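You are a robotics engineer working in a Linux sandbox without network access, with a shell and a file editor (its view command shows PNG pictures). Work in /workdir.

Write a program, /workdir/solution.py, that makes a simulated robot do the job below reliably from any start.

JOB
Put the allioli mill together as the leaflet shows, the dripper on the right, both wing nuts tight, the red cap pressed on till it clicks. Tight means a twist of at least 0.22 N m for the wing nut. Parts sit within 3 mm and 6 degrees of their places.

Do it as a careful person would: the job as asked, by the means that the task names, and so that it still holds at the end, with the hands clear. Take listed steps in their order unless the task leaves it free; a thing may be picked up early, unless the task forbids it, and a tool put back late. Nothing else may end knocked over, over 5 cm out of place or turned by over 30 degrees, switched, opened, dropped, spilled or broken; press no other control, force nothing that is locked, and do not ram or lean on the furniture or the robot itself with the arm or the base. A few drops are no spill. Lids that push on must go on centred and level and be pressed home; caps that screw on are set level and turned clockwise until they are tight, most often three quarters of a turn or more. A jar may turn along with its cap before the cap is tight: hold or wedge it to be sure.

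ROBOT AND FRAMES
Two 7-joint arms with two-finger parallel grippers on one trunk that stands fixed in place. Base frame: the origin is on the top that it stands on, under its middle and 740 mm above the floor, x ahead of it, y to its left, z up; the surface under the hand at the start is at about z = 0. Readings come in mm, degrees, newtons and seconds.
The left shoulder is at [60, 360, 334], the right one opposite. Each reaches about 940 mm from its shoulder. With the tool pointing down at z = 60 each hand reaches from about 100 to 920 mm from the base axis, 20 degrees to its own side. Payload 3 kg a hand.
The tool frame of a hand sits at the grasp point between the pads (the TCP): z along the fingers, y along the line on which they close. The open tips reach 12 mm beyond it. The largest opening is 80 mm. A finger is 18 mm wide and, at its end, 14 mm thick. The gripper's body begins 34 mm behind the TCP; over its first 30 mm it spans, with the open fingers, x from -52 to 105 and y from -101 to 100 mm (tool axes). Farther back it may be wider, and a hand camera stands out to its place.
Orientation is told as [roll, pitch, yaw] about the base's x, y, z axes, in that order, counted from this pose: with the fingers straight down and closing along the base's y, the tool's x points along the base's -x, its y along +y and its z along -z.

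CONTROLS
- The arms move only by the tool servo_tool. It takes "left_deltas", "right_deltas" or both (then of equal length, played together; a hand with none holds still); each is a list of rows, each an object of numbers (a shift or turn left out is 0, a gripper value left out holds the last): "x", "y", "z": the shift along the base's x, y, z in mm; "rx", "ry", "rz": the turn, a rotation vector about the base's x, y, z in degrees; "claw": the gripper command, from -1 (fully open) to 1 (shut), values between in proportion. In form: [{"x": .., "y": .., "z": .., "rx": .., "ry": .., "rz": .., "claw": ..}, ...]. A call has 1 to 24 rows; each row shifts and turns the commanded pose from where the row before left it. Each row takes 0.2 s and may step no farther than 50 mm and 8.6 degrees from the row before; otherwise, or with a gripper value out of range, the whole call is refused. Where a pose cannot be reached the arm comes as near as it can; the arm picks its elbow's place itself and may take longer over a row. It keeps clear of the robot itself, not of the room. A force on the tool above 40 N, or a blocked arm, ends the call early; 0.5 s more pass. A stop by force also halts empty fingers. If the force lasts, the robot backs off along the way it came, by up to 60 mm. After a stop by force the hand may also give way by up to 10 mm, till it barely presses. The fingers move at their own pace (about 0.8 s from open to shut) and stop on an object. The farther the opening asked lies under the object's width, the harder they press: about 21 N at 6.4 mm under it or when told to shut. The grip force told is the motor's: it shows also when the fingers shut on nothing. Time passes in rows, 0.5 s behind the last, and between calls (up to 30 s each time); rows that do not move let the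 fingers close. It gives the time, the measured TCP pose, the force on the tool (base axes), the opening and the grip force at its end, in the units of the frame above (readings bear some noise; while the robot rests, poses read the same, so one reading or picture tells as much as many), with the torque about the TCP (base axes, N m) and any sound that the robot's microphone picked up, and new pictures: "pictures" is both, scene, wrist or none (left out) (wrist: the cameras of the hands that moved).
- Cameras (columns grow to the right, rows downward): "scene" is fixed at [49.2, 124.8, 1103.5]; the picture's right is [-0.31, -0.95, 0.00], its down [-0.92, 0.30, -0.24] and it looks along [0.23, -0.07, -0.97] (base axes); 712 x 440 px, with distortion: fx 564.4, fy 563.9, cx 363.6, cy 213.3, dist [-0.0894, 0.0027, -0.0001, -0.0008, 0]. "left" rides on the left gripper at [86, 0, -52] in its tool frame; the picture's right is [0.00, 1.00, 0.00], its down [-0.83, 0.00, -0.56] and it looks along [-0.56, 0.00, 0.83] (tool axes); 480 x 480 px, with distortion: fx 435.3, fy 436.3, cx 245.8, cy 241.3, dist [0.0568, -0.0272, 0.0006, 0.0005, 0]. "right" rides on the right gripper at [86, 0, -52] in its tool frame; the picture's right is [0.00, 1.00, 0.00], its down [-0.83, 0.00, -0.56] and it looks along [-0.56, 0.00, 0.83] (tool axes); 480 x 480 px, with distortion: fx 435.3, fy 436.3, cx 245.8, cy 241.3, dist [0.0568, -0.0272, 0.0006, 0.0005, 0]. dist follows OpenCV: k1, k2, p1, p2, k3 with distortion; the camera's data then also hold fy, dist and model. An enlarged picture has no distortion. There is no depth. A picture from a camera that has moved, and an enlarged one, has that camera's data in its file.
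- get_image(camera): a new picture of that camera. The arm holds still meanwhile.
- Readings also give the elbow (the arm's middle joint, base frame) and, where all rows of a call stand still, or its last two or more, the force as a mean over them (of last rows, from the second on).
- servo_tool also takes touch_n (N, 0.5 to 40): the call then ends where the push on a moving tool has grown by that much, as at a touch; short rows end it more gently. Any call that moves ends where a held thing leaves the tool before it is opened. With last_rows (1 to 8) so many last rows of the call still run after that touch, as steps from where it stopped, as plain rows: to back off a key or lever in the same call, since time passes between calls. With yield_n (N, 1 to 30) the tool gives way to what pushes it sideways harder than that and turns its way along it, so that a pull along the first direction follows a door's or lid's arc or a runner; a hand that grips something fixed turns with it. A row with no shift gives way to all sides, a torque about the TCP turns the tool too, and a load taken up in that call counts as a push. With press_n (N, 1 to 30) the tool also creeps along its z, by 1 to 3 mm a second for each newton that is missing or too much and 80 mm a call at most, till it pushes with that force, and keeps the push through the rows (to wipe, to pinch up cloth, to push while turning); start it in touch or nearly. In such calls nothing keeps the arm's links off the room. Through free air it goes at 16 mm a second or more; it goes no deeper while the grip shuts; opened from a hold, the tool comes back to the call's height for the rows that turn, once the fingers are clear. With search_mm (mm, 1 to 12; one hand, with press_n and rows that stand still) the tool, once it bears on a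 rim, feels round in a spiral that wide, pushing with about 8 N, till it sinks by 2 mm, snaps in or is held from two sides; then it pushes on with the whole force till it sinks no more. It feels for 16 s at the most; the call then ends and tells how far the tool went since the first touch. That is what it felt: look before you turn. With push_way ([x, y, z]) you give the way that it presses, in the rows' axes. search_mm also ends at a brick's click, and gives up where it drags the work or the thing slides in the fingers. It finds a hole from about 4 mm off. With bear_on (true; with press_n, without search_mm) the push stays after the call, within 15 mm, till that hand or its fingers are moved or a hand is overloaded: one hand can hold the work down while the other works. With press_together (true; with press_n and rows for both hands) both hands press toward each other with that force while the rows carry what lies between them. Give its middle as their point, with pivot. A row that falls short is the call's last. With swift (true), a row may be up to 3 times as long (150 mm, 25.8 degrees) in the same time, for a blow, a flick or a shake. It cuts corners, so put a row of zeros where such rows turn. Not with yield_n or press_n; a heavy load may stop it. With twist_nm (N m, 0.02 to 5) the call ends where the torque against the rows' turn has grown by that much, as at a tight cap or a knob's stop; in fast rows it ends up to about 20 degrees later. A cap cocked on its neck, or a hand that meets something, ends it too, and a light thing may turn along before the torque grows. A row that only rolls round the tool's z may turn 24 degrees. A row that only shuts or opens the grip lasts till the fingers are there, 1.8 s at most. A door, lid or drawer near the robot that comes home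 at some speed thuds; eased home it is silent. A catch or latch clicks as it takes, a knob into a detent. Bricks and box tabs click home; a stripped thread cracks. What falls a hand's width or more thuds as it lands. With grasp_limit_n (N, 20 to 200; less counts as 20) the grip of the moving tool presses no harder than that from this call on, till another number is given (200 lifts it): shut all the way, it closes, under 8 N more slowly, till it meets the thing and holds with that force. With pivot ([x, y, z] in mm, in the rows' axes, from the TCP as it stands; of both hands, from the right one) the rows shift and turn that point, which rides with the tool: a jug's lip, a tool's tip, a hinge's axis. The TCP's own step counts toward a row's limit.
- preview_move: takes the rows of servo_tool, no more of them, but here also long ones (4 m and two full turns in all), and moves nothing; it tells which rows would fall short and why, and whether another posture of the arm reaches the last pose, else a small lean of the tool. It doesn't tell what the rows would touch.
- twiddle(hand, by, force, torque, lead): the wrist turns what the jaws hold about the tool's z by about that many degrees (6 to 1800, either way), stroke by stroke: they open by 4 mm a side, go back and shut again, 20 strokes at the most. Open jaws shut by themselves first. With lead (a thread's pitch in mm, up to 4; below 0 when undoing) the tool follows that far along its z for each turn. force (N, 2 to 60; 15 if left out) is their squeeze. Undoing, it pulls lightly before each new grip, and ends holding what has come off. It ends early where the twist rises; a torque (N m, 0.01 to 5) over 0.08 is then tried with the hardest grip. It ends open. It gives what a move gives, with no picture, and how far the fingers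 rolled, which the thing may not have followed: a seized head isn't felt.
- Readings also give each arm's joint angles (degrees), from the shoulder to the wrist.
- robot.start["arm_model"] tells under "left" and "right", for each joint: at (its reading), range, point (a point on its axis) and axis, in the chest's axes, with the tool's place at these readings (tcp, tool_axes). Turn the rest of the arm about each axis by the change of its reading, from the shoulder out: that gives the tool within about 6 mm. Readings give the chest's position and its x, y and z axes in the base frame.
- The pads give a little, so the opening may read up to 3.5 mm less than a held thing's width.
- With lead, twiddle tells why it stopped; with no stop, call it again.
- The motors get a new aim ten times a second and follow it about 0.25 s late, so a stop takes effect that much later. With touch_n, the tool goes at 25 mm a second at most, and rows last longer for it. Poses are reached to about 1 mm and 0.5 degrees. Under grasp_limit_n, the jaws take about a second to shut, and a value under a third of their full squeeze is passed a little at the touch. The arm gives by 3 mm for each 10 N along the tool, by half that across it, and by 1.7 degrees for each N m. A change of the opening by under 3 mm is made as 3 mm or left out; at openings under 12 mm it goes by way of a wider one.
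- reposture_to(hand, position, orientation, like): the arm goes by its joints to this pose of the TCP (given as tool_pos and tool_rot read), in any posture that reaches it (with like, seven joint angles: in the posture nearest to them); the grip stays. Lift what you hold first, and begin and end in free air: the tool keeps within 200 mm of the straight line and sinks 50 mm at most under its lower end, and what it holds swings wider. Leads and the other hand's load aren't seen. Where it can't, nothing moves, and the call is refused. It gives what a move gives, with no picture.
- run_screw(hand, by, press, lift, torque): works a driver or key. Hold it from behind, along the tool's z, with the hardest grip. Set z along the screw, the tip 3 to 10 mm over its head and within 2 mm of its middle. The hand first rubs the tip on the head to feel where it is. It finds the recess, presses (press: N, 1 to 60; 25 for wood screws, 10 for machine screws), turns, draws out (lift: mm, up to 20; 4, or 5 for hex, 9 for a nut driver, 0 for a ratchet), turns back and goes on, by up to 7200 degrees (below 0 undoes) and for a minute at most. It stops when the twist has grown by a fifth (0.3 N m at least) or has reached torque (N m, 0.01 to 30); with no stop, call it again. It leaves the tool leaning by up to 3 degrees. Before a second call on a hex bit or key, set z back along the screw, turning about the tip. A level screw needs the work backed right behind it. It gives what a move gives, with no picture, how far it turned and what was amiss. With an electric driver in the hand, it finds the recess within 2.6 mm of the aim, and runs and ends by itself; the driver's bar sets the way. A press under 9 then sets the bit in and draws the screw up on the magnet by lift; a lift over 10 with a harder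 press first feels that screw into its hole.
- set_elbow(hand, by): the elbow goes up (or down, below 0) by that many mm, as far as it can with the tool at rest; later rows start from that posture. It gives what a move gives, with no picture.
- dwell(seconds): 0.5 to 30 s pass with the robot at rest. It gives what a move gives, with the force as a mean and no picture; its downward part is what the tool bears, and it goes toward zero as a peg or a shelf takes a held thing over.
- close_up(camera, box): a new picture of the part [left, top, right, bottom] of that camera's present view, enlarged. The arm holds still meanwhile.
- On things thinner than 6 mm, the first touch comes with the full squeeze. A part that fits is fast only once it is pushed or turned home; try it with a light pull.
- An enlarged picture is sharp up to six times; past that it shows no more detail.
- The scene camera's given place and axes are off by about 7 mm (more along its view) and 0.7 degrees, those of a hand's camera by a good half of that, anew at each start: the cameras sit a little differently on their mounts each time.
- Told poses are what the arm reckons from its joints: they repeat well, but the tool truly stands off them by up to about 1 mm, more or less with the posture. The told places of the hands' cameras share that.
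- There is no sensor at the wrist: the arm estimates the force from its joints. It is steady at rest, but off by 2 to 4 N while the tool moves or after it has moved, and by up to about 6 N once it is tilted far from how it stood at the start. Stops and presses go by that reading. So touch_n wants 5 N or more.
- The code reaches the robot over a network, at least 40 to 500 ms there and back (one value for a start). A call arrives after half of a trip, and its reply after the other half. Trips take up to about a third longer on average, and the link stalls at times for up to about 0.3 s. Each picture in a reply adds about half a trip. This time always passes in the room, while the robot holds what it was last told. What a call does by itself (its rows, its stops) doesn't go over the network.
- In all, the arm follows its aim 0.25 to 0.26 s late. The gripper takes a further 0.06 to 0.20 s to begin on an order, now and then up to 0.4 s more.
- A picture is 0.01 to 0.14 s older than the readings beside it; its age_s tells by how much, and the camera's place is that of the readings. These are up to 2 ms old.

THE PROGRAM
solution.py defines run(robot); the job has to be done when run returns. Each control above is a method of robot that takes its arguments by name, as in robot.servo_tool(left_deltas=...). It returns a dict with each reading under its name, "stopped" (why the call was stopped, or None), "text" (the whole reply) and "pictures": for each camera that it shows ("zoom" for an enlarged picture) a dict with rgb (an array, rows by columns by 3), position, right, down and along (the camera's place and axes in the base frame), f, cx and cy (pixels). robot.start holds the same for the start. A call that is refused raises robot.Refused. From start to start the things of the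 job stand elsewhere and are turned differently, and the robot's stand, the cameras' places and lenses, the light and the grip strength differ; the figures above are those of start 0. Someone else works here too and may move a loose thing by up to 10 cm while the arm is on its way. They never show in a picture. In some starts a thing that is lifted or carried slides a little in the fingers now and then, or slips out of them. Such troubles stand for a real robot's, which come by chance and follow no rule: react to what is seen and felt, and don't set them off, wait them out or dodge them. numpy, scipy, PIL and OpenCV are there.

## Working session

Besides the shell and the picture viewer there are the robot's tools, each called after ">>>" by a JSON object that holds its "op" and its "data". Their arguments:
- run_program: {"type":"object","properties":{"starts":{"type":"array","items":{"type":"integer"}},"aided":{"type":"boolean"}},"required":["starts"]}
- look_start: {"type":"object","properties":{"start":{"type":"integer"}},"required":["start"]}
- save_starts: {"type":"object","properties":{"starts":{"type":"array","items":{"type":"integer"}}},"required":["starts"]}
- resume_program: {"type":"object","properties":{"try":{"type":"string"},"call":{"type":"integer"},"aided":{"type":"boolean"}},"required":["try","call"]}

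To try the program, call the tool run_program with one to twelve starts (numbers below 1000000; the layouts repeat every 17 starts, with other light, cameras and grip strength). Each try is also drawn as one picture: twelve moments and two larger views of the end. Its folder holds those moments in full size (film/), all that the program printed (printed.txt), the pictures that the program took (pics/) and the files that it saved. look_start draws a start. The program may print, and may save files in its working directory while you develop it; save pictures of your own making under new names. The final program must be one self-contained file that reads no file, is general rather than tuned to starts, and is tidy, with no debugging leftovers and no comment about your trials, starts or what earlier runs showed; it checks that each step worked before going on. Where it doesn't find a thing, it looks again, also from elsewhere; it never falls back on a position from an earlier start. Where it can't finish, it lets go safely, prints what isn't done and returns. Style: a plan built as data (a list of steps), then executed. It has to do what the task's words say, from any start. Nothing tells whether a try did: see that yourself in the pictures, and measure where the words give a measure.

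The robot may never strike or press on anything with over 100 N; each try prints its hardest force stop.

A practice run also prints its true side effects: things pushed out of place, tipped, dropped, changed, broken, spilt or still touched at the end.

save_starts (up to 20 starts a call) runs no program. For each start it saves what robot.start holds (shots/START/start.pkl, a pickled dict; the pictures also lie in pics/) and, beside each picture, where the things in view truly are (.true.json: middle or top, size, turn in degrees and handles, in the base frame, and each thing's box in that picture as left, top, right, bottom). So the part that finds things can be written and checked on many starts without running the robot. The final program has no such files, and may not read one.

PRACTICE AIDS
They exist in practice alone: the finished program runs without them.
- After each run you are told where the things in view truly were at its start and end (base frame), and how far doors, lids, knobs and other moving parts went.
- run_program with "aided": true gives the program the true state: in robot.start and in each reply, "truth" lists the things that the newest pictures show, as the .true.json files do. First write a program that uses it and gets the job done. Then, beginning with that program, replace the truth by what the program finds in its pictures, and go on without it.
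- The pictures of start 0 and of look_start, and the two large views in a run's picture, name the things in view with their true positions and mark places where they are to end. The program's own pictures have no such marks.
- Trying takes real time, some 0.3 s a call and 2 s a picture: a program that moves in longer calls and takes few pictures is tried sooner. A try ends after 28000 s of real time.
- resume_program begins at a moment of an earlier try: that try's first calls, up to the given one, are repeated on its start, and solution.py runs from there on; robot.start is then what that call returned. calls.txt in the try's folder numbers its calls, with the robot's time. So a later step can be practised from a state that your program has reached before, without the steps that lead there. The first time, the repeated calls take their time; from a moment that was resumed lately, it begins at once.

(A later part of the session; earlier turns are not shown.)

```bash
cd /workdir; cat src/60_room.py src/80_plan.py; cat dev/suffix.py dev/build.sh dev/show.sh dev/ed.py
```

```text
# ------------------------------------------------------ room and clearance

SAFE_HEIGHT = 300.0


def face(xs, ys, z, pitch=8.0):
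    return dots(*(np.linspace(*ends, int(np.ptp(ends) / pitch) + 2) for ends in (xs, ys)), z)


# The undersides of the gripper's body, its plug box, the camera and the wrist, in the tool's axes.
HAND_POINTS = np.vstack([
    face((-21, 21), (-100, 100), -34),
    *[face((side * x, side * x), (-102, 102), z) for side in (-1, 1) for x, z in ((25, -48), (29, -62), (32, -80))],
    face((-52, -28), (-20, 20), -59), face((-52, -52), (-20, 20), -96),
    face((32, 116), (-22, 22), -63), face((116, 116), (-22, 22), -100),
    hoop([50], -110), hoop([55], -170)])


def finger_points(opening):
    finger = np.vstack([face((-9, 9), (0, 14), 12, 5), face((-9, 9), (14, 14), -8, 5),
                        face((-10, 10), (27, 27), -26, 5)]) + (0, opening / 2, 0)
    return np.vstack([finger, finger * (1, -1, 1)])


def bulk_points(kind):
    """Points on the undersides of a thing's bulk."""
    return np.vstack([hoop([solid.radius, solid.radius / 2], solid.bottom, solid[:2]) if isinstance(solid, Drum)
                      else face((-solid.half[0], solid.half[0]), (-solid.half[1], solid.half[1]), -solid.half[2])
                      + solid.middle for solid in kind.bulk])


class Thing:
    """A thing in the room, where it was last seen or put."""

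    def __init__(self, kind, pose, loose=False):
        self.kind, self.pose, self.loose = kind, pose, loose

    def distance(self, points):
        """From the nearest of the points to this thing's bulk."""
        local = self.pose.local(points)
        nearest = np.inf
        for solid in self.kind.bulk:
            if isinstance(solid, Drum):
                beyond = np.stack([np.hypot(local[:, 0] - solid.x, local[:, 1] - solid.y) - solid.radius,
                                   local[:, 2] - solid.top], 1)
            else:
                beyond = np.abs((local - solid.middle) @ turn([solid.slope, 0, 0])) - solid.half
            gaps = np.linalg.norm(np.maximum(beyond, 0), axis=1) + np.minimum(beyond.max(1), 0)
            nearest = min(nearest, gaps.min())
        return nearest


Grasp = namedtuple('Grasp', 'hand pinch tool lean')


class Room:
    """The things on the table and the room that they leave to the hands."""

    def __init__(self, hands):
        self.things = [Thing(ARM_FOOT, Pose(hand.shoulder * (1, 1, 0))) for hand in hands]

    def add(self, kind, pose, loose=False):
        self.things.append(Thing(kind, pose, loose))
        return self.things[-1]

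    def all(self, kind):
        return [thing for thing in self.things if thing.kind is kind]

    def clearance(self, points, skip=()):
        return min(thing.distance(points) for thing in self.things if thing not in skip)

    def blockers(self, around, skip=()):
        """Shapes near a point that may hide something there."""
        return [(thing.kind.shape, thing.pose) for thing in self.things
                if thing.kind.shape and thing not in skip and thing.distance(around[None]) < 130]

    def hand_room(self, tool, opening, thing):
        """How much room a hand has that is about to take the thing or to let it go."""
        body, fingers = tool(HAND_POINTS), tool(finger_points(opening))
        under = [thing] + self.all(BRIDGE_REST) * (thing.kind is BRIDGE)
        return min(self.clearance(body), body[:, 2].min(), self.clearance(fingers, under) + 3)

    def is_open(self, hand, goals, room):
        """Whether the hand and its load keep that much room on the way through the goals."""
        points = [HAND_POINTS, finger_points(hand.opening)]
        if hand.load:
            points.append(hand.grip(bulk_points(hand.load.kind)))
        points = np.vstack(points)
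        poses = hand.way(goals, 30.0, 15.0)
        gaps = np.array([self.clearance(pose(points), [hand.load]) for pose in poses])
        return gaps.min() >= min(room, gaps[0] - 1, gaps[-1] - 1)

    def route(self, hand, goal, then=(), room=25.0):
        """Waypoints that lead the hand to the goal over whatever is in between, or None."""
        def at(pose, height):
            return pose.raised(max(0.0, height - pose.p[2]))

        low = min(hand.aim.p[2], goal.p[2])
        tried = 0
        for height in np.arange(low, SAFE_HEIGHT + 80, 20.0):
            goals = [at(hand.aim, height), at(goal, height), goal]
            if self.is_open(hand, goals, room):
                if hand.can_reach(*goals, *then):
                    return goals
                tried += 1
                if tried == 2:
                    break
        return None


def lowest_tip(lean):
    """How far the fingertips reach below the grasp point."""
    return 12 * np.cos(np.radians(lean)) + 9 * abs(np.sin(np.radians(lean)))


def pinch_pose(pose, pinch, yaw, lean, side=1):
    """The tool's pose for that pinch of a thing at that pose."""
    height = max(pinch.height, pinch.floor + lowest_tip(lean))
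    return Pose(pose([pinch.at, 0, height]) + side * pinch.rim * direction(yaw + 90),
                turn(-side * pinch.slant * direction(yaw)) @ tool_axes(yaw, lean))


def strain(hand, tool):
    """How awkward it is for an arm to go up and down at a pose: 0 when easy, above 1 when hardly possible."""
    wrist = tool([0, 0, -207]) - hand.shoulder
    ahead = np.cross(tool.R[:, 2], np.cross(wrist * (1, 1, 0), tool.R[:, 2]))
    span = np.hypot(*(wrist - 88 * unit(ahead))[:2])
    across = -hand.side * (tool.p[1] - hand.shoulder[1])
    return (max(0.0, 245 - span) / 25 + max(0.0, span - 620) / 60 + max(0.0, across - 450) / 250
            + max(0.0, abs(hand.wrist_turn(tool)) - 120) / 30)


def crowding(room):
    return max(0.0, 20 - room) / 12 + max(0.0, 6 - room) / 2


# -------------------------------------------------------------------- plan

Step = namedtuple('Step', 'name kind hand onto at depth facing spins slack finish count',
                  defaults=(True, 2.0, None, 1))

PLAN = [
    Step('mortar', MORTAR, 'left', None, (0, 0, 18), depth=7, facing=0),
    Step('splash ring', RING, 'left', 'mortar', (0, 0, 55), depth=7, facing=0),
    Step('bridge', BRIDGE, 'left', None, (0, 0, POST_TOP), depth=26, facing=0, spins=False),
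    Step('left wing nut', NUT, 'right', None, (-POST_X, 0, STUD_TOP - 2), depth=2, facing=90, slack=3,
         finish=Fitter.screw_down, count=2),
    Step('right wing nut', NUT, 'right', None, (POST_X, 0, STUD_TOP - 2), depth=2, facing=90, slack=3,
         finish=Fitter.screw_down, count=2),
    Step('beater', BEATER, 'right', 'bridge', (0, 0, -69), depth=83, facing=135, spins=False),
    Step('dripper', DRIPPER, 'right', 'bridge', (DRIPPER_X, 0, -8), depth=22, facing=180),
    Step('dripper lid', LID, 'right', 'dripper', (0, 0, 55), depth=7, facing=180, slack=7, finish=Fitter.press_home),
    Step('crank', CRANK, 'right', 'beater', (0, 0, 142), depth=22, facing=180, spins=False),
    Step('red cap', CAP, 'right', 'beater', (0, 0, 152), depth=12, facing=180, slack=10, finish=Fitter.press_home),
]


def run(robot):
    fitter = Fitter(robot)
    fitter.survey()
    for step in PLAN:
        print(step.name)
        fitter.perform(step)
    for hand in fitter.hands.values():
        fitter.retire(hand)


# ======== dev only
import pickle as _pk, time as _tm, os as _os, traceback as _tb
_LOG=open('log.txt','w'); _N=[0]; _ST={'t':0,'truth':None,'call':0,'pic':0}
def _log(*a):
    _LOG.write('[%3d %5.0f] '%(_ST['call'],_ST['t'])+' '.join(str(x) for x in a)+'\n'); _LOG.flush()
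_print=print
def print(*a):
    _log('>>',*a)
    if not str(a[0]).startswith(' '): _print(*a)
def _r(v,n=1): return np.round(np.asarray(v,float),n).tolist()
_fit=fit; _QUIET=[0]
def _overlay(view,shape,pose,blockers,sunk,name):
    im=cv2.resize(view.rgb.astype(np.uint8),None,fx=1.5,fy=1.5,interpolation=cv2.INTER_CUBIC)
    s=Sight(view,shape,lambda c:view.camera.inverse()@pose,blockers,sunk); _,px,_=s.trace(None)
    for u in px: cv2.circle(im,tuple(np.round(((u+0.5)*1.5-0.5)*4).astype(int)),3,(255,0,255),-1,cv2.LINE_AA,2)
    cv2.imwrite(name,im[::-1,::-1,::-1],[1,88])
def _name(shape):
    return next((k for k,v in globals().items() if (isinstance(v,Kind) and v.shape is shape) or v is shape),'x')
def fit(views, shape, pose, spread, blockers=(), sunk=-1.0, about=None):
    m=_fit(views,shape,pose,spread,blockers,sunk,about)
    if not _QUIET[0]:
        _N[0]+=1; nm=_name(shape); ab=about or pose
        _overlay(views[-1],shape,m.pose,blockers,sunk,'f%03d_%s.jpg'%(_N[0],nm))
        _pk.dump(dict(views=[v.raw for v in views],shape=nm,pose=(pose.p,pose.R),spread=spread,blockers=[(_name(s),p.p,p.R) for s,p in blockers],sunk=sunk,about=about and (about.p,about.R),truth=_ST['truth']),open('f%03d.pkl'%_N[0],'wb'))
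        _log('  fit f%03d'%_N[0],nm,'p',_r(m.pose.p),'yaw %.1f tilt %.1f'%(m.pose.yaw,m.pose.tilt),'d',_r(ab.R.T@(m.pose.p-pose.p)),_r(ab.R.T@turn_vector(m.pose.R@pose.R.T)),'sup %.2f n %d'%(m.support,m.seen))
    return m
_align=align
def align(sights,spread):
    c=_align(sights,spread)
    if len(spread)>6:
        _N[0]+=1; _pk.dump(dict(views=[s.view.raw for s in sights],base=[(p.p,p.R) for p in [sights[0].view.told@sights[0].placing(np.zeros(len(spread)))]][0],change=c),open('c%03d.pkl'%_N[0],'wb'))
        _log('  calib support',_r([s.support(c)[0] for s in sights],2))
    return c
_seek=seek
def seek(views,kind,*a,**k):
    _QUIET[0]+=1; t=_tm.time(); ms=_seek(views,kind,*a,**k); _QUIET[0]-=1
    _log('  seek',kind.name,[(_r(m.pose.p),round(m.pose.yaw),round(m.support,2)) for m in ms],'%.1fs'%(_tm.time()-t)); return ms
_view=Hand.view
def _v(self,picture):
    v=_view(self,picture); v.raw=(_ST['picfile'],{k:x for k,x in picture.items() if k!='rgb'},self.mount.copy(),self.pose.p,self.pose.R,self.opening); return v
Hand.view=_v
class _Spy:
    def __init__(s,r): s.r=r; s.start=r.start; s.Refused=r.Refused
    def __getattr__(s,n):
        def f(**k):
            rep=getattr(s.r,n)(**k); _ST['call']+=1
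            if rep.get('truth'): _ST['truth']=rep['truth']
            if 't' in rep: _ST['t']=rep['t']
            for c,p in (rep.get('pictures') or {}).items():
                _ST['pic']+=1; _ST['picfile']='p%03d.png'%_ST['pic']; cv2.imwrite(_ST['picfile'],np.asarray(p['rgb'])[...,::-1])
            h=k.get('hand') or ('left' if 'left_deltas' in k else 'right')
            extra=[l for l in rep['text'].split('\n') if not re.match(r'(t:|left_|right_|chest|left joints|right joints|taken)',l)]
            opts={a:b for a,b in k.items() if 'deltas' not in a and a not in('position','orientation','like','push_way')}
            if n=='preview_move':
                if 'fall short' in rep['text']: _log('   preview',h,rep['text'][:170].replace('\n',' '))
            elif h+'_tool_pos' in rep and 'camera' not in k:
                _log('   ',n[:5],h[0],len(k.get(h+'_deltas',[])),opts or '',rep[h+'_tool_pos'],rep[h+'_tool_rot'],'F',rep[h+'_ft_force'],'Mz',rep[h+'_moment'][2],'op',rep[h+'_opening'],[round(x) for x in rep[h+'_joint angles']] if len(k.get(h+'_deltas',[0]*9))>8 else '','STOP' if rep['stopped'] else '',' | '.join(extra)[:400].replace('stopped: stopped in','').replace('the force on the tool changed by as much as was asked; the commanded pose now lies on the row\'s line, as far along as the tool got','touch'))
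            return rep
        return f
def _wrap(cls,name,show):
    g=getattr(cls,name)
    def f(self,*a,**k):
        t=_tm.time(); r=g(self,*a,**k); _log(' '+name,show(self,r,*a),'%.1fs'%(_tm.time()-t)); return r
    setattr(cls,name,f)
_wrap(Fitter,'calibrate',lambda s,r,h:(h.name,_r(h.mount,2),_r(h.mill.p,2),round(h.mill.yaw,2)))
_wrap(Fitter,'approach',lambda s,g,th,*a:(th.kind.name,g.hand.name,'pinch',th.kind.pinches.index(g.pinch),'yaw',round(hand_yaw(g.tool)),'lean',g.lean,'room %.1f strain %.2f'%(s.room.hand_room(g.tool,opening_for(g.pinch),th),strain(g.hand,g.tool))))
_run=run
def run(robot):
    try: _run(_Spy(robot))
    except Exception: _log(_tb.format_exc()); _print(_tb.format_exc()[-400:])
#!/bin/bash
# build.sh [final | extra.py]
cd /workdir
if [ "$1" = final ]; then cat src/*.py > solution.py; else cat src/*.py dev/suffix.py $1 > solution.py; fi
python -c "import ast;ast.parse(open('solution.py').read());exec(open('solution.py').read().replace(\"open('log.txt','w')\",\"open('/tmp/log.txt','w')\"))"
#!/bin/bash
# show.sh run [from-pattern]
cd /workdir/runs/$1*; if [ -n "$2" ]; then sed -n "/$2/,\$p" log.txt; else cat log.txt; fi | sed 's/np.float32//g; s/, /,/g' | cut -c1-${W:-230}
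def sub(p,a,b):
    p='/workdir/'+p; s=open(p).read(); assert s.count(a)==1,(p,a,s.count(a)); open(p,'w').write(s.replace(a,b))
def between(p,a,b,new):
    p='/workdir/'+p; s=open(p).read(); i=s.index(a); j=s.index(b,i) if b else len(s); open(p,'w').write(s[:i]+new+s[j:])
G,S,P,V,A,R,K,L='src/10_geometry.py src/20_solids.py src/30_parts.py src/40_vision.py src/50_arm.py src/60_room.py src/70_skills.py src/80_plan.py'.split()
```

```bash
cd /workdir; cat src/70_skills.py
```

```text
# ------------------------------------------------------------------ skills

CAMERA_AT, CAMERA_ALONG = np.array([86.0, 0.0, -52.0]), np.array([-0.56, 0.0, 0.83])
DOWNWARD_LEAN = 34.0
OVERVIEW_HEIGHT = 410.0
HOVER = 60.0
LOOK_GAP = 14.0


def looking_at(point, yaw, lean, distance):
    """The tool's pose that has the hand camera look at the point."""
    axes = tool_axes(yaw, lean)
    return Pose(point - axes @ (CAMERA_AT + distance * CAMERA_ALONG), axes)


def upright(pose):
    return Pose.upright(*pose.p, pose.yaw)


def backed_off(tool, distance):
    return tool.nudged([0, 0, -distance, 0, 0, 0])


class Fitter:
    """Finds the parts, fetches them and fits them, keeping track of where everything is."""

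    def __init__(self, robot):
        self.hands = {name: Hand(robot, name) for name in ('left', 'right')}
        self.room = Room(self.hands.values())
        self.base = None
        self.fitted = {}

    # ---- finding things

    def survey(self):
        """Finds the mill's base, calibrates both hand cameras on it and maps the table."""
        for hand in self.hands.values():
            hand.home = Pose([380, 320 * hand.side, OVERVIEW_HEIGHT], tool_axes(0, DOWNWARD_LEAN))
            hand.move(hand.pose.raised(max(0.0, OVERVIEW_HEIGHT - hand.pose.p[2])), hand.home)
        self.find_base()
        views = []
        for hand in self.hands.values():
            self.calibrate(hand)
            hand.move(Pose(self.base.pose.p + (40, 0, OVERVIEW_HEIGHT), tool_axes(0, 20)))
            views.append(hand.look())
            hand.home = Pose(self.base.pose.p + (80, 300 * hand.side, OVERVIEW_HEIGHT), hand.home.R)
            self.retire(hand)
            views.append(hand.look())
        for match in seek(views, LEAFLET, self.base.pose.p + (300, 0, 0), 260):
            self.room.add(LEAFLET, match.pose)
        for kind, count in ((HOLDER, 1), (MORTAR, 1), (RING, 1), (BRIDGE, 1), (BEATER, 1), (DRIPPER, 1),
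                            (LID, 1), (CRANK, 1), (NUT, 2), (CAP, 1)):
            self.discover(kind, count, views[1::2]) or self.discover(kind, count, views[::2])

    def find_base(self):
        hand = self.hands['left']
        for x, y in ((360, 30), (360, 200), (360, -120), (480, 30)):
            hand.move(Pose([x, y, OVERVIEW_HEIGHT], hand.home.R))
            for match in seek([hand.look()], BASE, (x - 60, y), 240):
                self.base = self.room.add(BASE, Pose.upright(*match.pose.p, wrap(match.pose.yaw + 90, 180) - 90))
                return
        raise Trouble("the mill's base was not found")

    def calibrate(self, hand):
        """Finds how the camera sits on the hand, and where the base stands as this arm reckons."""
        base = self.base.pose
        views = []
        for yaw, lean, distance in ((20, 15, 290), (-45, 30, 260), (-90, 0, 280), (-135, -10, 320), (-180, 10, 280)):
            hand.move(looking_at(base([0, 0, 60]), yaw * hand.side, lean, distance))
            views.append(hand.look())

        def standing(change):
            return base.nudged([*change[6:9], 0, 0, change[9]])

        sights = [Sight(view, BASE.shape, lambda change, told=view.told:
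                        told.nudged(change[:6]).inverse() @ standing(change), sunk=BASE.sunk) for view in views]
        change = align(sights, (4, 4, 5, 0.5, 0.5, 0.5, 6, 6, 0.5, 1))
        if np.median([sight.support(change)[0] for sight in sights]) < FOUND:
            raise Trouble('the %s camera does not show the base clearly' % hand.name)
        hand.mount = change[:6]
        hand.mill = self.base.pose = standing(change)

    def discover(self, kind, count, views):
        """Looks for things of that kind that are not on the map; tells whether all are there now."""
        def is_free(pose):
            points = pose(kind.tints[0][1].mean(0) * (1, 1, 0))[None]
            return all(thing.distance(points) > 3 for thing in self.room.things
                       if not (kind.rest and thing.kind in (HOLDER, BRIDGE_REST)))

        missing = count - len(self.room.all(kind))
        for match in seek(views, kind, self.base.pose.p, 560, missing, is_free=is_free) if missing else ():
            self.room.add(kind, match.pose, loose=bool(kind.pinches))
            if kind is BRIDGE and not self.room.all(BRIDGE_REST):
                self.room.add(BRIDGE_REST, match.pose.raised(-BRIDGE.rest))
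        return len(self.room.all(kind)) == count

    def relocate(self, thing, views, spread):
        """Updates a standing thing's place from the views; tells whether it is there."""
        blockers = self.room.blockers(thing.pose.p, [thing])
        match = fit_standing(views, thing.kind, thing.pose, spread, blockers)
        if match.support > FOUND:
            thing.pose = match.pose
        return match.support > FOUND

    def locate(self, kind, count, hand):
        """A loose thing of that kind, freshly seen from above."""
        for spot in ((0, 0), (-50, -120), (60, 100), (60, -250), (-30, 60), (0, -450)):
            if any(spot):
                hand.move(hand.home.shifted((spot[0], spot[1] * hand.side, 0)))
            views = [hand.look()]
            for thing in self.room.all(kind):
                if thing.loose and not self.relocate(thing, views, 3):
                    self.room.things.remove(thing)
            self.discover(kind, count, views)
            for thing in self.room.all(kind):
                if thing.loose:
                    return thing
        raise Trouble('the %s was not found' % kind.name)

    # ---- fetching

    def grasps(self, thing, fitting_hand):
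        """Ways to take the thing, the best first."""
        options = []
        for hand, (rank, pinch) in product(self.hands.values(), enumerate(thing.kind.pinches)):
            yaws = np.add(pinch.yaws, thing.pose.yaw) if pinch.yaws else range(0, 360, 15)
            for yaw, lean, side in product(yaws, (0, -20, 15, 30, 42, 55), (1, -1) if pinch.rim else (1,)):
                grasp = Grasp(hand, pinch, pinch_pose(thing.pose, pinch, yaw, lean, side), lean)
                cost = (2 * strain(hand, grasp.tool) + abs(lean) / 40 + abs(hand.wrist_turn(grasp.tool)) / 900
                        + 0.15 * rank + (0 if fits_directly(grasp, fitting_hand) else 2))
                if cost < 7:
                    room = self.room.hand_room(grasp.tool, opening_for(pinch), thing)
                    if room > 2:
                        options.append((cost + crowding(room), grasp))
        return [grasp for _, grasp in sorted(options, key=lambda option: option[0])]

    def approach(self, thing, fitting_hand):
        """Brings the best suited hand above the thing; returns its grasp."""
        for grasp in self.grasps(thing, fitting_hand)[:60]:
            hand = grasp.hand
            inward = 4 * unit((hand.shoulder - grasp.tool.p) * (1, 1, 0))
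            route = self.room.route(hand, backed_off(grasp.tool, HOVER), then=[grasp.tool.shifted(inward)])
            if route:
                self.work_with(hand)
                hand.open_to(opening_for(grasp.pinch))
                hand.move(*route)
                return grasp
        raise Trouble('the %s is out of reach' % thing.kind.name)

    def work_with(self, hand):
        """Has the other hand wait at home, and takes the base's place as this one reckons it."""
        for other in self.hands.values():
            if other is not hand and other.pose.gap(other.home)[0] > 30:
                self.retire(other)
        self.base.pose = hand.mill

    def retire(self, hand):
        """Sends the hand home."""
        if hand.aim.gap(hand.home)[0] > 5:
            rise = hand.aim.raised(max(0.0, SAFE_HEIGHT - hand.aim.p[2]))
            hand.move(*(self.room.route(hand, hand.home) or (rise, hand.home)))
        hand.raise_elbow()

    def unfold(self, hand):
        """Where the arm has had to swing its elbow aside: moves away from the shoulder and raises it again."""
        if hand.elbow_swing() > 100:
            out = hand.shoulder + 380 * unit((hand.aim.p - hand.shoulder) * (1, 1, 0))
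            route = self.room.route(hand, Pose([out[0], out[1], SAFE_HEIGHT], hand.aim.R))
            if route:
                hand.move(*route, step=30.0)
                hand.raise_elbow()

    def pick(self, thing, fitting_hand):
        """Takes the thing and lifts it a little; returns the grasp."""
        grasp = self.approach(thing, fitting_hand)
        hand, pinch, planned = grasp.hand, grasp.pinch, thing.pose
        within = planned.inverse() @ grasp.tool
        if not self.relocate(thing, [hand.look()], 3) or thing.pose.gap(planned)[0] > 12:
            raise Trouble('the %s is not where it was' % thing.kind.name)
        tool = thing.pose @ within
        hand.move(backed_off(tool, 35), step=15.0)
        if hand.feel(tool, 5.0):
            raise Trouble('the fingers met something beside the %s' % thing.kind.name)
        if not self.relocate(thing, [hand.look()], 1):
            print('   (not seen between the fingers)')
        hand.settle(thing.pose @ within)
        hand.open_to(0)
        if not -4.5 < hand.opening - pinch.width < 4:
            raise Trouble('the %s is not between the fingers (%.1f)' % (thing.kind.name, hand.opening))
        hand.load, hand.pinch, hand.grip = thing, pinch, hand.pose.inverse() @ thing.pose
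        if not pinch.rim:
            hand.grip.p[1] -= hand.grip([pinch.at, 0, pinch.height])[1]
        hand.move(hand.aim.raised(12), step=6.0)
        return grasp

    def study_load(self, hand, view):
        """Measures how the held thing sits in the fingers; returns the views used."""
        kind = hand.load.kind
        pose = hand.pose @ hand.grip
        points = pose(kind.shape.edges(np.zeros(3))[0])
        views = [view, hand.look_closely(view, np.vstack([points, points - (LOOK_GAP + 8) * UP]))]
        spread = (1, 1, 1, 2, 2, 3) if hand.pinch.rim else (1, 0.5, 1, 0.7, 2, 1.5)
        match = fit(views, kind.shape, pose, spread, about=Pose.upright(*hand.pose.p, hand_yaw(hand.pose)))
        if match.support < FOUND:
            raise Trouble('the %s is not seen in the hand' % kind.name)
        hand.grip = hand.pose.inverse() @ match.pose
        return views

    def carry(self, hand, goal, then=()):
        """Brings the held thing to that pose."""
        route = self.room.route(hand, goal @ hand.grip.inverse(), [pose @ hand.grip.inverse() for pose in then])
        if route:
            hand.move(*route, step=30.0)
        return bool(route)

    def let_go(self, hand, pose):
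        """Opens the fingers on a thing that rests at that pose and draws back."""
        hand.load.pose, hand.load = pose, None
        hand.open_to(opening_for(hand.pinch))
        hand.move(backed_off(hand.aim, 15), step=7.5)
        hand.move(backed_off(hand.aim, HOVER - 15), step=25.0)

    def free_spots(self, hand, fitting_hand):
        """Poses on the table from which the held thing can be taken properly, the best first."""
        thing = hand.load
        kind, options = thing.kind, []
        bulk = bulk_points(kind)
        for x, y in product(range(-100, 181, 20), range(-420, 421, 20)):
            place = Pose(self.base.pose.p * (1, 1, 0) + (x, y, 0))
            cost = 3 * strain(fitting_hand, Pose(place.p + 80 * UP, tool_axes(0))) + thing.pose.gap(place)[0] / 400
            if cost < 2 and self.room.clearance(place.p[None], [thing]) > 50:
                for swing in (-30, 0, 30):
                    pose = place @ Pose.upright(0, 0, 0, thing.pose.yaw + swing)
                    tool = pose @ hand.grip.inverse()
                    room = min(self.room.clearance(pose(bulk), [thing]) / 3,
                               self.room.clearance(tool(HAND_POINTS), [thing]),
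                               self.room.clearance(tool(finger_points(opening_for(hand.pinch))), [thing]))
                    if room > 5:
                        options.append((cost + 2 * strain(hand, tool) + crowding(room) + abs(swing) / 300, pose))
        return [pose for _, pose in sorted(options, key=lambda option: option[0])]

    def set_aside(self, hand, fitting_hand):
        """Puts the held thing down where it is easy to take."""
        for pose in self.free_spots(hand, fitting_hand)[:20]:
            if self.carry(hand, pose.raised(LOOK_GAP), then=[pose]):
                self.study_load(hand, hand.look())
                hand.feel(pose.raised(-1.0) @ hand.grip.inverse(), 2.0, force=6.0)
                self.let_go(hand, pose)
                return
        raise Trouble('there is no free spot for the %s' % hand.load.kind.name)

    def fetch(self, step):
        """Ends with the step's part in the step's hand, held the way that it is fitted."""
        hand = self.hands[step.hand]
        for _ in range(6):
            self.work_with(hand)
            self.retire(hand)
            thing = self.locate(step.kind, step.count, hand)
            try:
                grasp = self.pick(thing, hand)
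            except Trouble as trouble:
                print(trouble)
                continue
            if fits_directly(grasp, hand):
                return thing
            self.set_aside(grasp.hand, hand)
        raise Trouble('the %s cannot be taken upright' % step.kind.name)

    # ---- fitting

    def seat_of(self, step):
        """Where the step's part belongs, given where the part under it is."""
        under = self.fitted[step.onto] if step.onto else self.base
        return Pose(under.pose(step.at), self.base.pose.R if step.kind is CRANK and False else under.pose.R)

    def bring(self, step, hand):
        """Carries the part to just above its seat; returns the part's turn against the seat."""
        seat = self.seat_of(step)
        options = []
        for swing in np.arange(0, 360, 15 if step.spins else step.kind.period):
            pose = seat.nudged([0, 0, 0, 0, 0, swing])
            tool = pose @ hand.grip.inverse()
            room = min(self.room.clearance(tool(HAND_POINTS), [hand.load]),
                       self.room.clearance(tool(finger_points(opening_for(hand.pinch))),
                                           [hand.load, self.fitted.get(step.onto)]) + 3)
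            askew = abs(wrap(hand_yaw(tool) - self.base.pose.yaw - step.facing))
            options.append((2 * strain(hand, tool) + crowding(room) + askew / 30, swing, pose))
        for _, swing, pose in sorted(options)[:8]:
            if self.carry(hand, pose.raised(step.depth + LOOK_GAP), then=[pose]):
                return swing
        raise Trouble('the seat of the %s is out of reach' % step.kind.name)

    def aim(self, step, hand, swing):
        """Measures part and seat in one picture; returns the tool's pose that seats the part."""
        views = self.study_load(hand, hand.look())
        under = self.fitted[step.onto] if step.onto else self.base
        blockers = self.room.blockers(under.pose.p, [under, hand.load]) + [(hand.load.kind.shape, hand.pose @ hand.grip)]
        match = fit(views, under.kind.shape, under.pose, (1, 1, 0, 0, 0, 3 if under.kind is BEATER else 0), blockers)
        if match.support > FOUND and match.seen > 40:
            under.pose = match.pose
        return self.seat_of(step).nudged([0, 0, 0, 0, 0, swing]) @ hand.grip.inverse()

    def insert(self, step, hand):
        self.unfold(hand)
        swing = self.bring(step, hand)
        for _ in range(3):
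            goal = self.aim(step, hand, swing)
            hand.move(goal.raised(step.depth + 3), step=6.0)
            hand.settle(goal.raised(step.depth + 3))
            if step.depth > 30:
                hand.feel(goal.raised(8), 4.0, force=6.0)
            hand.feel(goal.raised(-2.5), 2.0, force=6.0)
            short = hand.pose.p[2] - goal.p[2]
            print('   short %.1f' % short)
            if short < step.slack:
                return self.seat_of(step).nudged([0, 0, 0, 0, 0, swing])
            hand.move(goal.raised(step.depth + LOOK_GAP), step=8.0)
        raise Trouble('the %s does not go into its place' % step.kind.name)

    def perform(self, step):
        thing = self.fetch(step)
        hand = self.hands[step.hand]
        seat = self.insert(step, hand)
        if step.finish:
            seat = step.finish(self, hand, seat)
        self.let_go(hand, seat)
        thing.loose = False
        self.fitted[step.name] = thing

    def screw_down(self, hand, seat):
        return seat

    def press_home(self, hand, seat):
        hand.press(15, 3)
        return seat


def opening_for(pinch):
    return min(80.0, pinch.width + 2 * pinch.margin)


def fits_directly(grasp, fitting_hand):
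    return grasp.hand is fitting_hand and grasp.pinch.fits and (grasp.lean == 0 or grasp.pinch.rim > 0)
```

```bash
cd /workdir; cat dev/lib.py dev/refine.py dev/plan_test.py; cat /tmp/x.py; ls runs shots
```

```text
import glob, pickle, time, sys
for _f in sorted(glob.glob('/workdir/src/*.py')): exec(compile(open(_f).read(),_f,'exec'))
def loadview(f, mount=np.zeros(6), hand=None):
    r=pickle.load(open(f,'rb')); k,pic=list(r['pictures'].items())[0]; hand=hand or k; st=r['state']
    tool=Pose(st[hand+'_tool_pos'],Rotation.from_euler('xyz',st[hand+'_tool_rot'],degrees=True).as_matrix()@TOOL_DOWN)
    v=View(pic,mount,finger_places(tool,st[hand+'_opening'])); v.truth=r.get('truth'); v.tool=tool
    return v
def overlay(view, items, scale=2, crop=None, blockers=()):
    im=cv2.resize(view.rgb.astype(np.uint8),None,fx=scale,fy=scale,interpolation=cv2.INTER_CUBIC)
    for shape,pose,*rest in items:
        s=Sight(view,shape,lambda c:view.camera.inverse()@pose,blockers,rest[0] if rest else -1); _,px,_=s.trace(None)
        for u in px: cv2.circle(im,tuple(np.round(((u+0.5)*scale-0.5)*4).astype(int)),4,(255,0,255),-1,cv2.LINE_AA,2)
    return np.ascontiguousarray(im[::-1,::-1])
def sheet(ims,cols=3,size=480,out='/tmp/m.png'):
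    rows=(len(ims)+cols-1)//cols; W=np.zeros((rows*size,min(cols,len(ims))*size,3),np.uint8)
    for j,im in enumerate(ims):
        s=size/max(im.shape[:2]); im=cv2.resize(np.ascontiguousarray(im),None,fx=s,fy=s,interpolation=cv2.INTER_AREA)[:size,:size]
        W[(j//cols)*size:(j//cols)*size+im.shape[0],(j%cols)*size:(j%cols)*size+im.shape[1]]=im
    cv2.imwrite(out,W[...,::-1])
TRUE={'small yellow mortar':MORTAR,'splash ring':RING,'mill bridge':BRIDGE,'amber oil dripper':DRIPPER,'dripper lid':LID,'beater':BEATER,'green crank':CRANK,'wing nut':NUT,'red hub cap':CAP,'allioli mill leaflet':LEAFLET,'beater holder':HOLDER}
def true_pose(th):
    p=Pose.upright(*th['centre'][:2],th['foot_top_z'][0],th['yaw'])
    return p.nudged([23.9,0,0,0,0,0]) if th['name']=='green crank' else p
def rawview(raw,folder):
    f,pic,mount,p,Rm,op=raw; pic=dict(pic); pic['rgb']=cv2.imread(folder+'/'+f)[...,::-1]
    v=View(pic,mount,finger_places(Pose(p,Rm),op)); v.tool=Pose(p,Rm); v.opening=op; return v
def shape_of(n):
    v=globals()[n]; return v.shape if isinstance(v,Kind) else v
def loadfit(f):
    import os
    d=pickle.load(open(f,'rb')); fo=os.path.dirname(f) or '.'
    d['views']=[rawview(r,fo) for r in d['views']]; d['name']=d['shape']; d['shape']=shape_of(d['shape']); d['pose']=Pose(*d['pose'])
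    d['blockers']=[(shape_of(n),Pose(p,Rm)) for n,p,Rm in d['blockers'] if n!='x']; d['about']=d['about'] and Pose(*d['about']); return d
def refit(d,**k):
    a=dict(views=d['views'],shape=d['shape'],pose=d['pose'],spread=d['spread'],blockers=d['blockers'],sunk=d['sunk'],about=d['about']); a.update(k); return fit(**a)
def truth_of(d,word): return [(t['centre'],t['yaw'],t['tilt'],t['foot_top_z']) for t in d['truth'] or [] if word in t['name']]
exec(open('/workdir/dev/lib.py').read())
np.set_printoptions(suppress=True,linewidth=200)
def refine(build,p0,groups,sig=2.0,reaches=(10,7,5,4,3,3,2.5,2.5),sunk=-1,show=None):
    """groups: list of dict(views,pose,spread,blockers)"""
    names=list(p0); x0=np.array([p0[k] if np.isscalar(p0[k]) else p0[k][0] for k in names],float); x=x0.copy(); n=len(x)
    sg=np.array([sig if np.isscalar(p0[k]) else p0[k][1] for k in names])
    ch=[np.zeros(6) for g in groups]
    for reach in reaches:
        sh=build(**dict(zip(names,x))); shs=[build(**dict(zip(names,x+1e-4*np.eye(n)[k]))) for k in range(n)]
        J=[];O=[];W=[]
        for gi,g in enumerate(groups):
            for v in g['views']:
                pl=lambda c:v.camera.inverse()@g['pose'].nudged(c)
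                pose=pl(ch[gi]); eye=pose.inverse().p; pts,tg=sh.edges(eye)
                ok=pts[:,2]>g.get('sunk',sunk); ok[ok]=~v.covered((v.camera@pose)(pts[ok]),g.get('blockers',())); ok[ok]=~sh.hides(pts[ok],eye)
                if ok.sum()<8: continue
                px=v.pixels(pose(pts[ok])); al=unit(v.pixels(pose(pts[ok]+0.1*tg[ok]))-px); nr=al[:,::-1]*(1,-1)
                o,w=v.edge_offsets(px,nr,reach); j=np.zeros((len(px),n+6*len(groups)))
                for k in range(n):
                    q=shs[k].edges(eye)[0]
                    if len(q)==len(pts): j[:,k]=((v.pixels(pose(q[ok]))-px)*nr).sum(1)/1e-4
                for k in range(6): j[:,n+6*gi+k]=((v.pixels(pl(ch[gi]+0.01*np.eye(6)[k])(pts[ok]))-px)*nr).sum(1)/0.01
                J.append(j);O.append(o);W.append(w*min(1,150/len(px)))
        J=np.vstack(J);O=np.concatenate(O);W=np.concatenate(W)
        S=np.concatenate([sg]+[np.maximum(g['spread'],1e-3) for g in groups]); cur=np.concatenate([x-x0]+ch); st=np.zeros(len(S)); noise=max(0.8,reach/3.5)
        for _ in range(8):
            t=W/noise**2/(1+((O-J@st)/(1.3*noise))**2)**2/3
            H=J.T@(J*t[:,None])+np.diag(S**-2); st=np.linalg.solve(H,J.T@(t*O)-cur/S**2)
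        x+=st[:n]
        for gi in range(len(groups)): ch[gi]+=st[n+6*gi:n+6*gi+6]
    sd=np.sqrt(np.diag(np.linalg.inv(H)))[:n]
    print(', '.join('%s=%.2f(%.2f)'%a for a in zip(names,x,sd)),'inliers %.2f'%np.mean(np.abs(O)<1.3))
    sh=build(**dict(zip(names,x))); ims=[]
    for gi,g in enumerate(groups):
        if show is not None and gi in show:
            ims.append(overlay(g['views'][-1],[(sh,g['pose'].nudged(ch[gi]),g.get('sunk',sunk))],blockers=g.get('blockers',())))
    if ims: sheet(ims,3,520)
    return dict(zip(names,x)),ch
exec(open('/workdir/dev/lib.py').read())
import json
class FakeRobot:
    def __init__(s,n): s.start=pickle.load(open(f'/workdir/shots/{n}/start.pkl','rb'))
def layout(n):
    th={}
    for f in glob.glob(f'/workdir/shots/{n}/pics/*.true.json'):
        for t in json.load(open(f))['things']: th[(t['name'],tuple(t['centre']))]=t
    F=Fitter(FakeRobot(n)); F.base=F.room.add(BASE,Pose.upright(300,100 if n in(0,11) else 0,0,-90))
    for t in th.values():
        k=BRIDGE_REST if t['name']=='bridge rest' else TRUE[t['name']]; F.room.add(k,true_pose(t),bool(k.pinches))
    return F
if __name__=='__main__':
  for n in range(17):
    F=layout(n); out=[]
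    for step in PLAN:
        c=[t for t in F.room.all(step.kind) if t.loose]
        if not c: continue
        th=c[0]; h=F.hands[step.hand]; t0=time.time(); gs=F.grasps(th,h)
        if not gs: out.append(step.kind.name+' NONE'); 
        else:
            g=gs[0]; out.append('%s:%s%s%d/%d(%.0f,%.1f)'%(step.kind.name.split()[-1][:4],'' if fits_directly(g,h) else '*',g.hand.name[0],th.kind.pinches.index(g.pinch),g.lean,F.room.hand_room(g.tool,opening_for(g.pinch),th),strain(g.hand,g.tool)))
        under=F.fitted[step.onto] if step.onto in F.fitted else F.base
        th.pose=Pose(under.pose(step.at),F.base.pose.R); th.loose=False; F.fitted[step.name]=th
    print(n,' '.join(out))
PLAN=PLAN[:4]
Fitter.screw_down=None
def _stop(self,hand,seat): raise Trouble('stop')
PLAN[3]=PLAN[3]._replace(finish=_stop)
runs:
002_start0
003_start0
004_start0
005_start0
006_start0
007_start0
008_start0
009_start17
009_start18
009_start19
009_start20
009_start21
009_start22
009_start23
009_start24
009_start25
010_start3
011_start3
012_start3
013_start3
014_start3
015_start3
016_start3

shots:
0
1
10
11
12
13
14
15
16
2
3
4
5
6
7
8
9
```

View /workdir/start0/pics/000_scene.png

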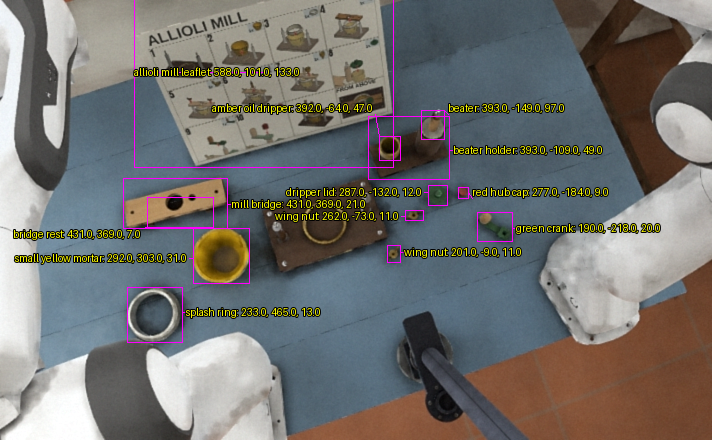

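```bash
cd /workdir; dev/build.sh /tmp/x.py; python dev/plan_test.py
```

```text
0 mort:l0/15(19,0.0) ring:l0/30(19,0.3) brid:l0/0(33,0.0) nut:*r1/0(10,0.0) nut:r0/0(19,0.0) beat:r0/0(5,0.0) drip:r0/0(28,0.0) lid:r0/0(22,0.5) cran:*r1/30(20,0.0) cap:*r0/15(25,0.0)
1 mort:l0/30(11,0.0) ring:l0/0(30,0.0) brid:l0/0(25,0.0) nut:*r1/30(16,0.0) nut:*r0/15(20,0.0) beat:r0/0(5,0.0) drip:r0/0(29,0.0) lid:*l0/0(19,0.8) cran:*r1/15(20,0.0) cap:*r0/42(25,0.1)
2 mort:l0/30(11,0.0) ring:l0/30(19,0.0) brid:l0/0(35,0.0) nut:*l0/0(21,0.5) nut:*l1/15(23,0.3) beat:r0/0(5,0.0) drip:r0/0(27,0.0) lid:*l0/0(34,0.7) cran:*r1/42(19,0.0) cap:*r0/55(8,0.0)
3 mort:l0/30(11,0.0) ring:l0/42(12,0.1) brid:l6/0(26,0.0) nut:*l1/30(14,0.2) nut:r0/0(19,0.0) beat:r0/0(5,0.0) drip:r0/0(29,0.0) lid:*r0/30(29,0.0) cran:r0/0(20,1.1) cap:*r0/15(18,0.0)
4 mort:l0/0(25,0.0) ring:l0/15(27,0.0) brid:l0/0(35,0.0) nut:*l0/0(26,0.0) nut:*l0/15(21,0.5) beat:r0/0(5,0.0) drip:r0/0(28,0.0) lid:*r0/15(18,0.0) cran:*r1/15(9,0.0) cap:*r0/55(8,0.2)
5 mort:l0/15(19,0.0) ring:l0/42(12,0.0) brid:l0/0(35,0.0) nut:*r1/15(13,0.0) nut:r0/0(15,0.0) beat:r0/0(5,0.0) drip:r0/0(21,0.0) lid:*r0/30(23,0.0) cran:r0/0(20,1.1) cap:*r0/30(29,0.0)
6 mort:l0/0(25,0.0) ring:l0/15(27,0.0) brid:l0/0(35,0.0) nut:*l0/0(12,0.2) nut:*l0/55(3,0.4) beat:r0/0(5,0.0) drip:r0/0(29,0.0) lid:*l0/-20(24,0.7) cran:*r1/42(19,0.0) cap:*r0/55(8,0.2)
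7 mort:l0/15(19,0.0) ring:l0/-20(23,0.0) brid:l0/0(35,0.0) nut:*l0/0(26,0.0) nut:r0/0(6,0.2) beat:r0/0(5,0.0) drip:r0/0(21,0.0) lid:r0/0(6,0.0) cran:r0/0(20,0.0) cap:*l0/-20(22,0.7)
8 mort:l0/0(22,0.0) ring:l0/42(12,0.0) brid:l0/0(23,0.0) nut:*l1/0(24,0.4) nut:*r0/15(19,0.0) beat:r0/0(5,0.0) drip:r0/0(29,0.0) lid:r0/0(20,0.2) cran:*r1/30(14,0.0) cap:*r0/30(20,0.0)
9 mort:l0/0(25,0.0) ring:l0/0(30,0.0) brid:l0/0(35,0.0) nut:*l0/30(22,0.1) nut:*l0/0(26,0.4) beat:r0/0(5,0.0) drip:r0/0(27,0.0) lid:*l0/0(26,0.7) cran:*l1/30(20,1.0) cap:*r0/42(20,0.0)
10 mort:l0/15(19,0.0) ring:l0/0(30,0.0) brid:l0/0(35,0.0) nut:*l0/0(26,0.1) nut:*l0/0(12,0.5) beat:r0/0(5,0.0) drip:r0/0(29,0.0) lid:*l0/0(34,0.3) cran:*l1/0(22,0.6) cap:r0/0(30,0.3)
11 mort:l0/15(19,0.0) ring:l0/42(12,0.0) brid:l5/0(18,0.0) nut:r0/0(25,0.0) nut:r0/0(19,0.0) beat:r0/0(5,0.0) drip:r0/0(29,0.0) lid:r0/0(27,0.7) cran:*l1/0(22,0.3) cap:*r0/15(31,0.0)
12 mort:l0/0(22,0.0) ring:l0/30(19,0.2) brid:l0/0(18,0.0) nut:*l0/0(17,0.5) nut:*l0/42(12,0.3) beat:r0/0(5,0.0) drip:r0/0(22,0.0) lid:*r0/30(11,0.0) cran:r0/0(20,0.0) cap:*l0/0(31,0.4)
13 mort:l0/0(25,0.0) ring:l0/30(19,0.0) brid:l0/0(35,0.0) wing nut NONE beat:r0/0(5,0.0) drip:r0/0(19,0.0) lid:*r0/30(20,0.0) cran:*r1/42(19,0.0) cap:r0/0(21,1.2)
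14 brid:l5/0(22,0.0) nut:*r1/30(18,0.0) beat:r0/0(5,0.0) drip:r0/0(29,0.0) lid:*r0/15(35,0.0) cran:*r1/30(20,0.0) cap:r0/0(25,0.0)
15 mort:l0/0(25,0.0) ring:l0/15(27,0.0) brid:l0/0(35,0.0) nut:*l0/0(26,0.2) nut:r0/0(15,0.0) beat:r0/0(5,0.0) drip:r0/0(29,0.0) lid:*l0/0(24,0.4) cran:*r1/55(20,0.0) cap:r0/0(31,1.3)
16 mort:l0/15(19,0.0) ring:l0/30(19,0.0) brid:l0/0(13,0.0) nut:*l0/0(16,0.4) nut:*l0/42(11,0.3) beat:r0/0(5,0.0) drip:r0/0(25,0.0) lid:*r0/15(14,0.0) cran:r0/0(20,0.0) cap:*r0/30(27,0.0)
```

>>> {"op": "run_program", "data": {"starts": [3], "aided": true}}

```text
start 3: the program ran to its end; ended at 180 s after 123 calls; force stops 0; side effects: am nut1 is still touched; picture: runs/017_start3/film.png
truly, at the start (base frame, mm): small yellow mortar middle [226.0, 226.0, 31.0], turned -80.0 degrees; splash ring middle [223.0, 378.0, 13.0], turned -79.0 degrees; mill bridge middle [438.0, 266.0, 21.0], turned -87.0 degrees; amber oil dripper middle [474.0, -254.0, 47.0], turned -100.0 degrees; dripper lid middle [308.0, -289.0, 12.0], turned -97.0 degrees; beater middle [459.0, -337.0, 97.0], turned -100.0 degrees; green crank middle [359.0, -401.0, 20.0], turned -93.0 degrees; wing nut middle [210.0, -148.0, 11.0], turned -139.0 degrees; wing nut middle [451.0, -100.0, 11.0], turned -48.0 degrees; red hub cap middle [292.0, -187.0, 9.0], turned -71.0 degrees; allioli mill leaflet middle [602.0, 84.0, 133.0], turned -89.0 degrees; beater holder middle [466.0, -298.0, 49.0], turned -100.0 degrees; bridge rest middle [438.0, 266.0, 7.0], turned -87.0 degrees
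truly, at the end (base frame, mm): small yellow mortar middle [300.0, 0.0, 49.0], turned -94.0 degrees; splash ring middle [300.0, -1.0, 86.0], turned -166.0 degrees; mill bridge middle [300.0, 0.0, 113.0], turned -90.0 degrees; wing nut middle [210.0, -148.0, 11.0], turned -139.0 degrees; wing nut middle [299.0, 85.0, 140.0], turned -89.0 degrees; red hub cap middle [292.0, -187.0, 9.0], turned -71.0 degrees; bridge rest middle [438.0, 266.0, 7.0], turned -87.0 degrees; allioli mill leaflet middle [602.0, 84.0, 133.0], turned -89.0 degrees; beater holder middle [466.0, -298.0, 49.0], turned -100.0 degrees
mortar
splash ring
bridge
left wing nut
  try: _run(_Spy(robot))
         ~~~~^^^^^^^^^^^^^
  File "solution.py", line 1296, in run
    fitter.perform(step)
    ~~~~~~~~~~~~~~^^^^^^
  File "solution.py", line 1249, in perform
    seat = step.finish(self, hand, seat)
  File "solution.py", line 1373, in _stop
    def _stop(self,hand,seat): raise Trouble('stop')
                               ^^^^^^^^^^^^^^^^^^^^^
<run_path>.Trouble: stop
```

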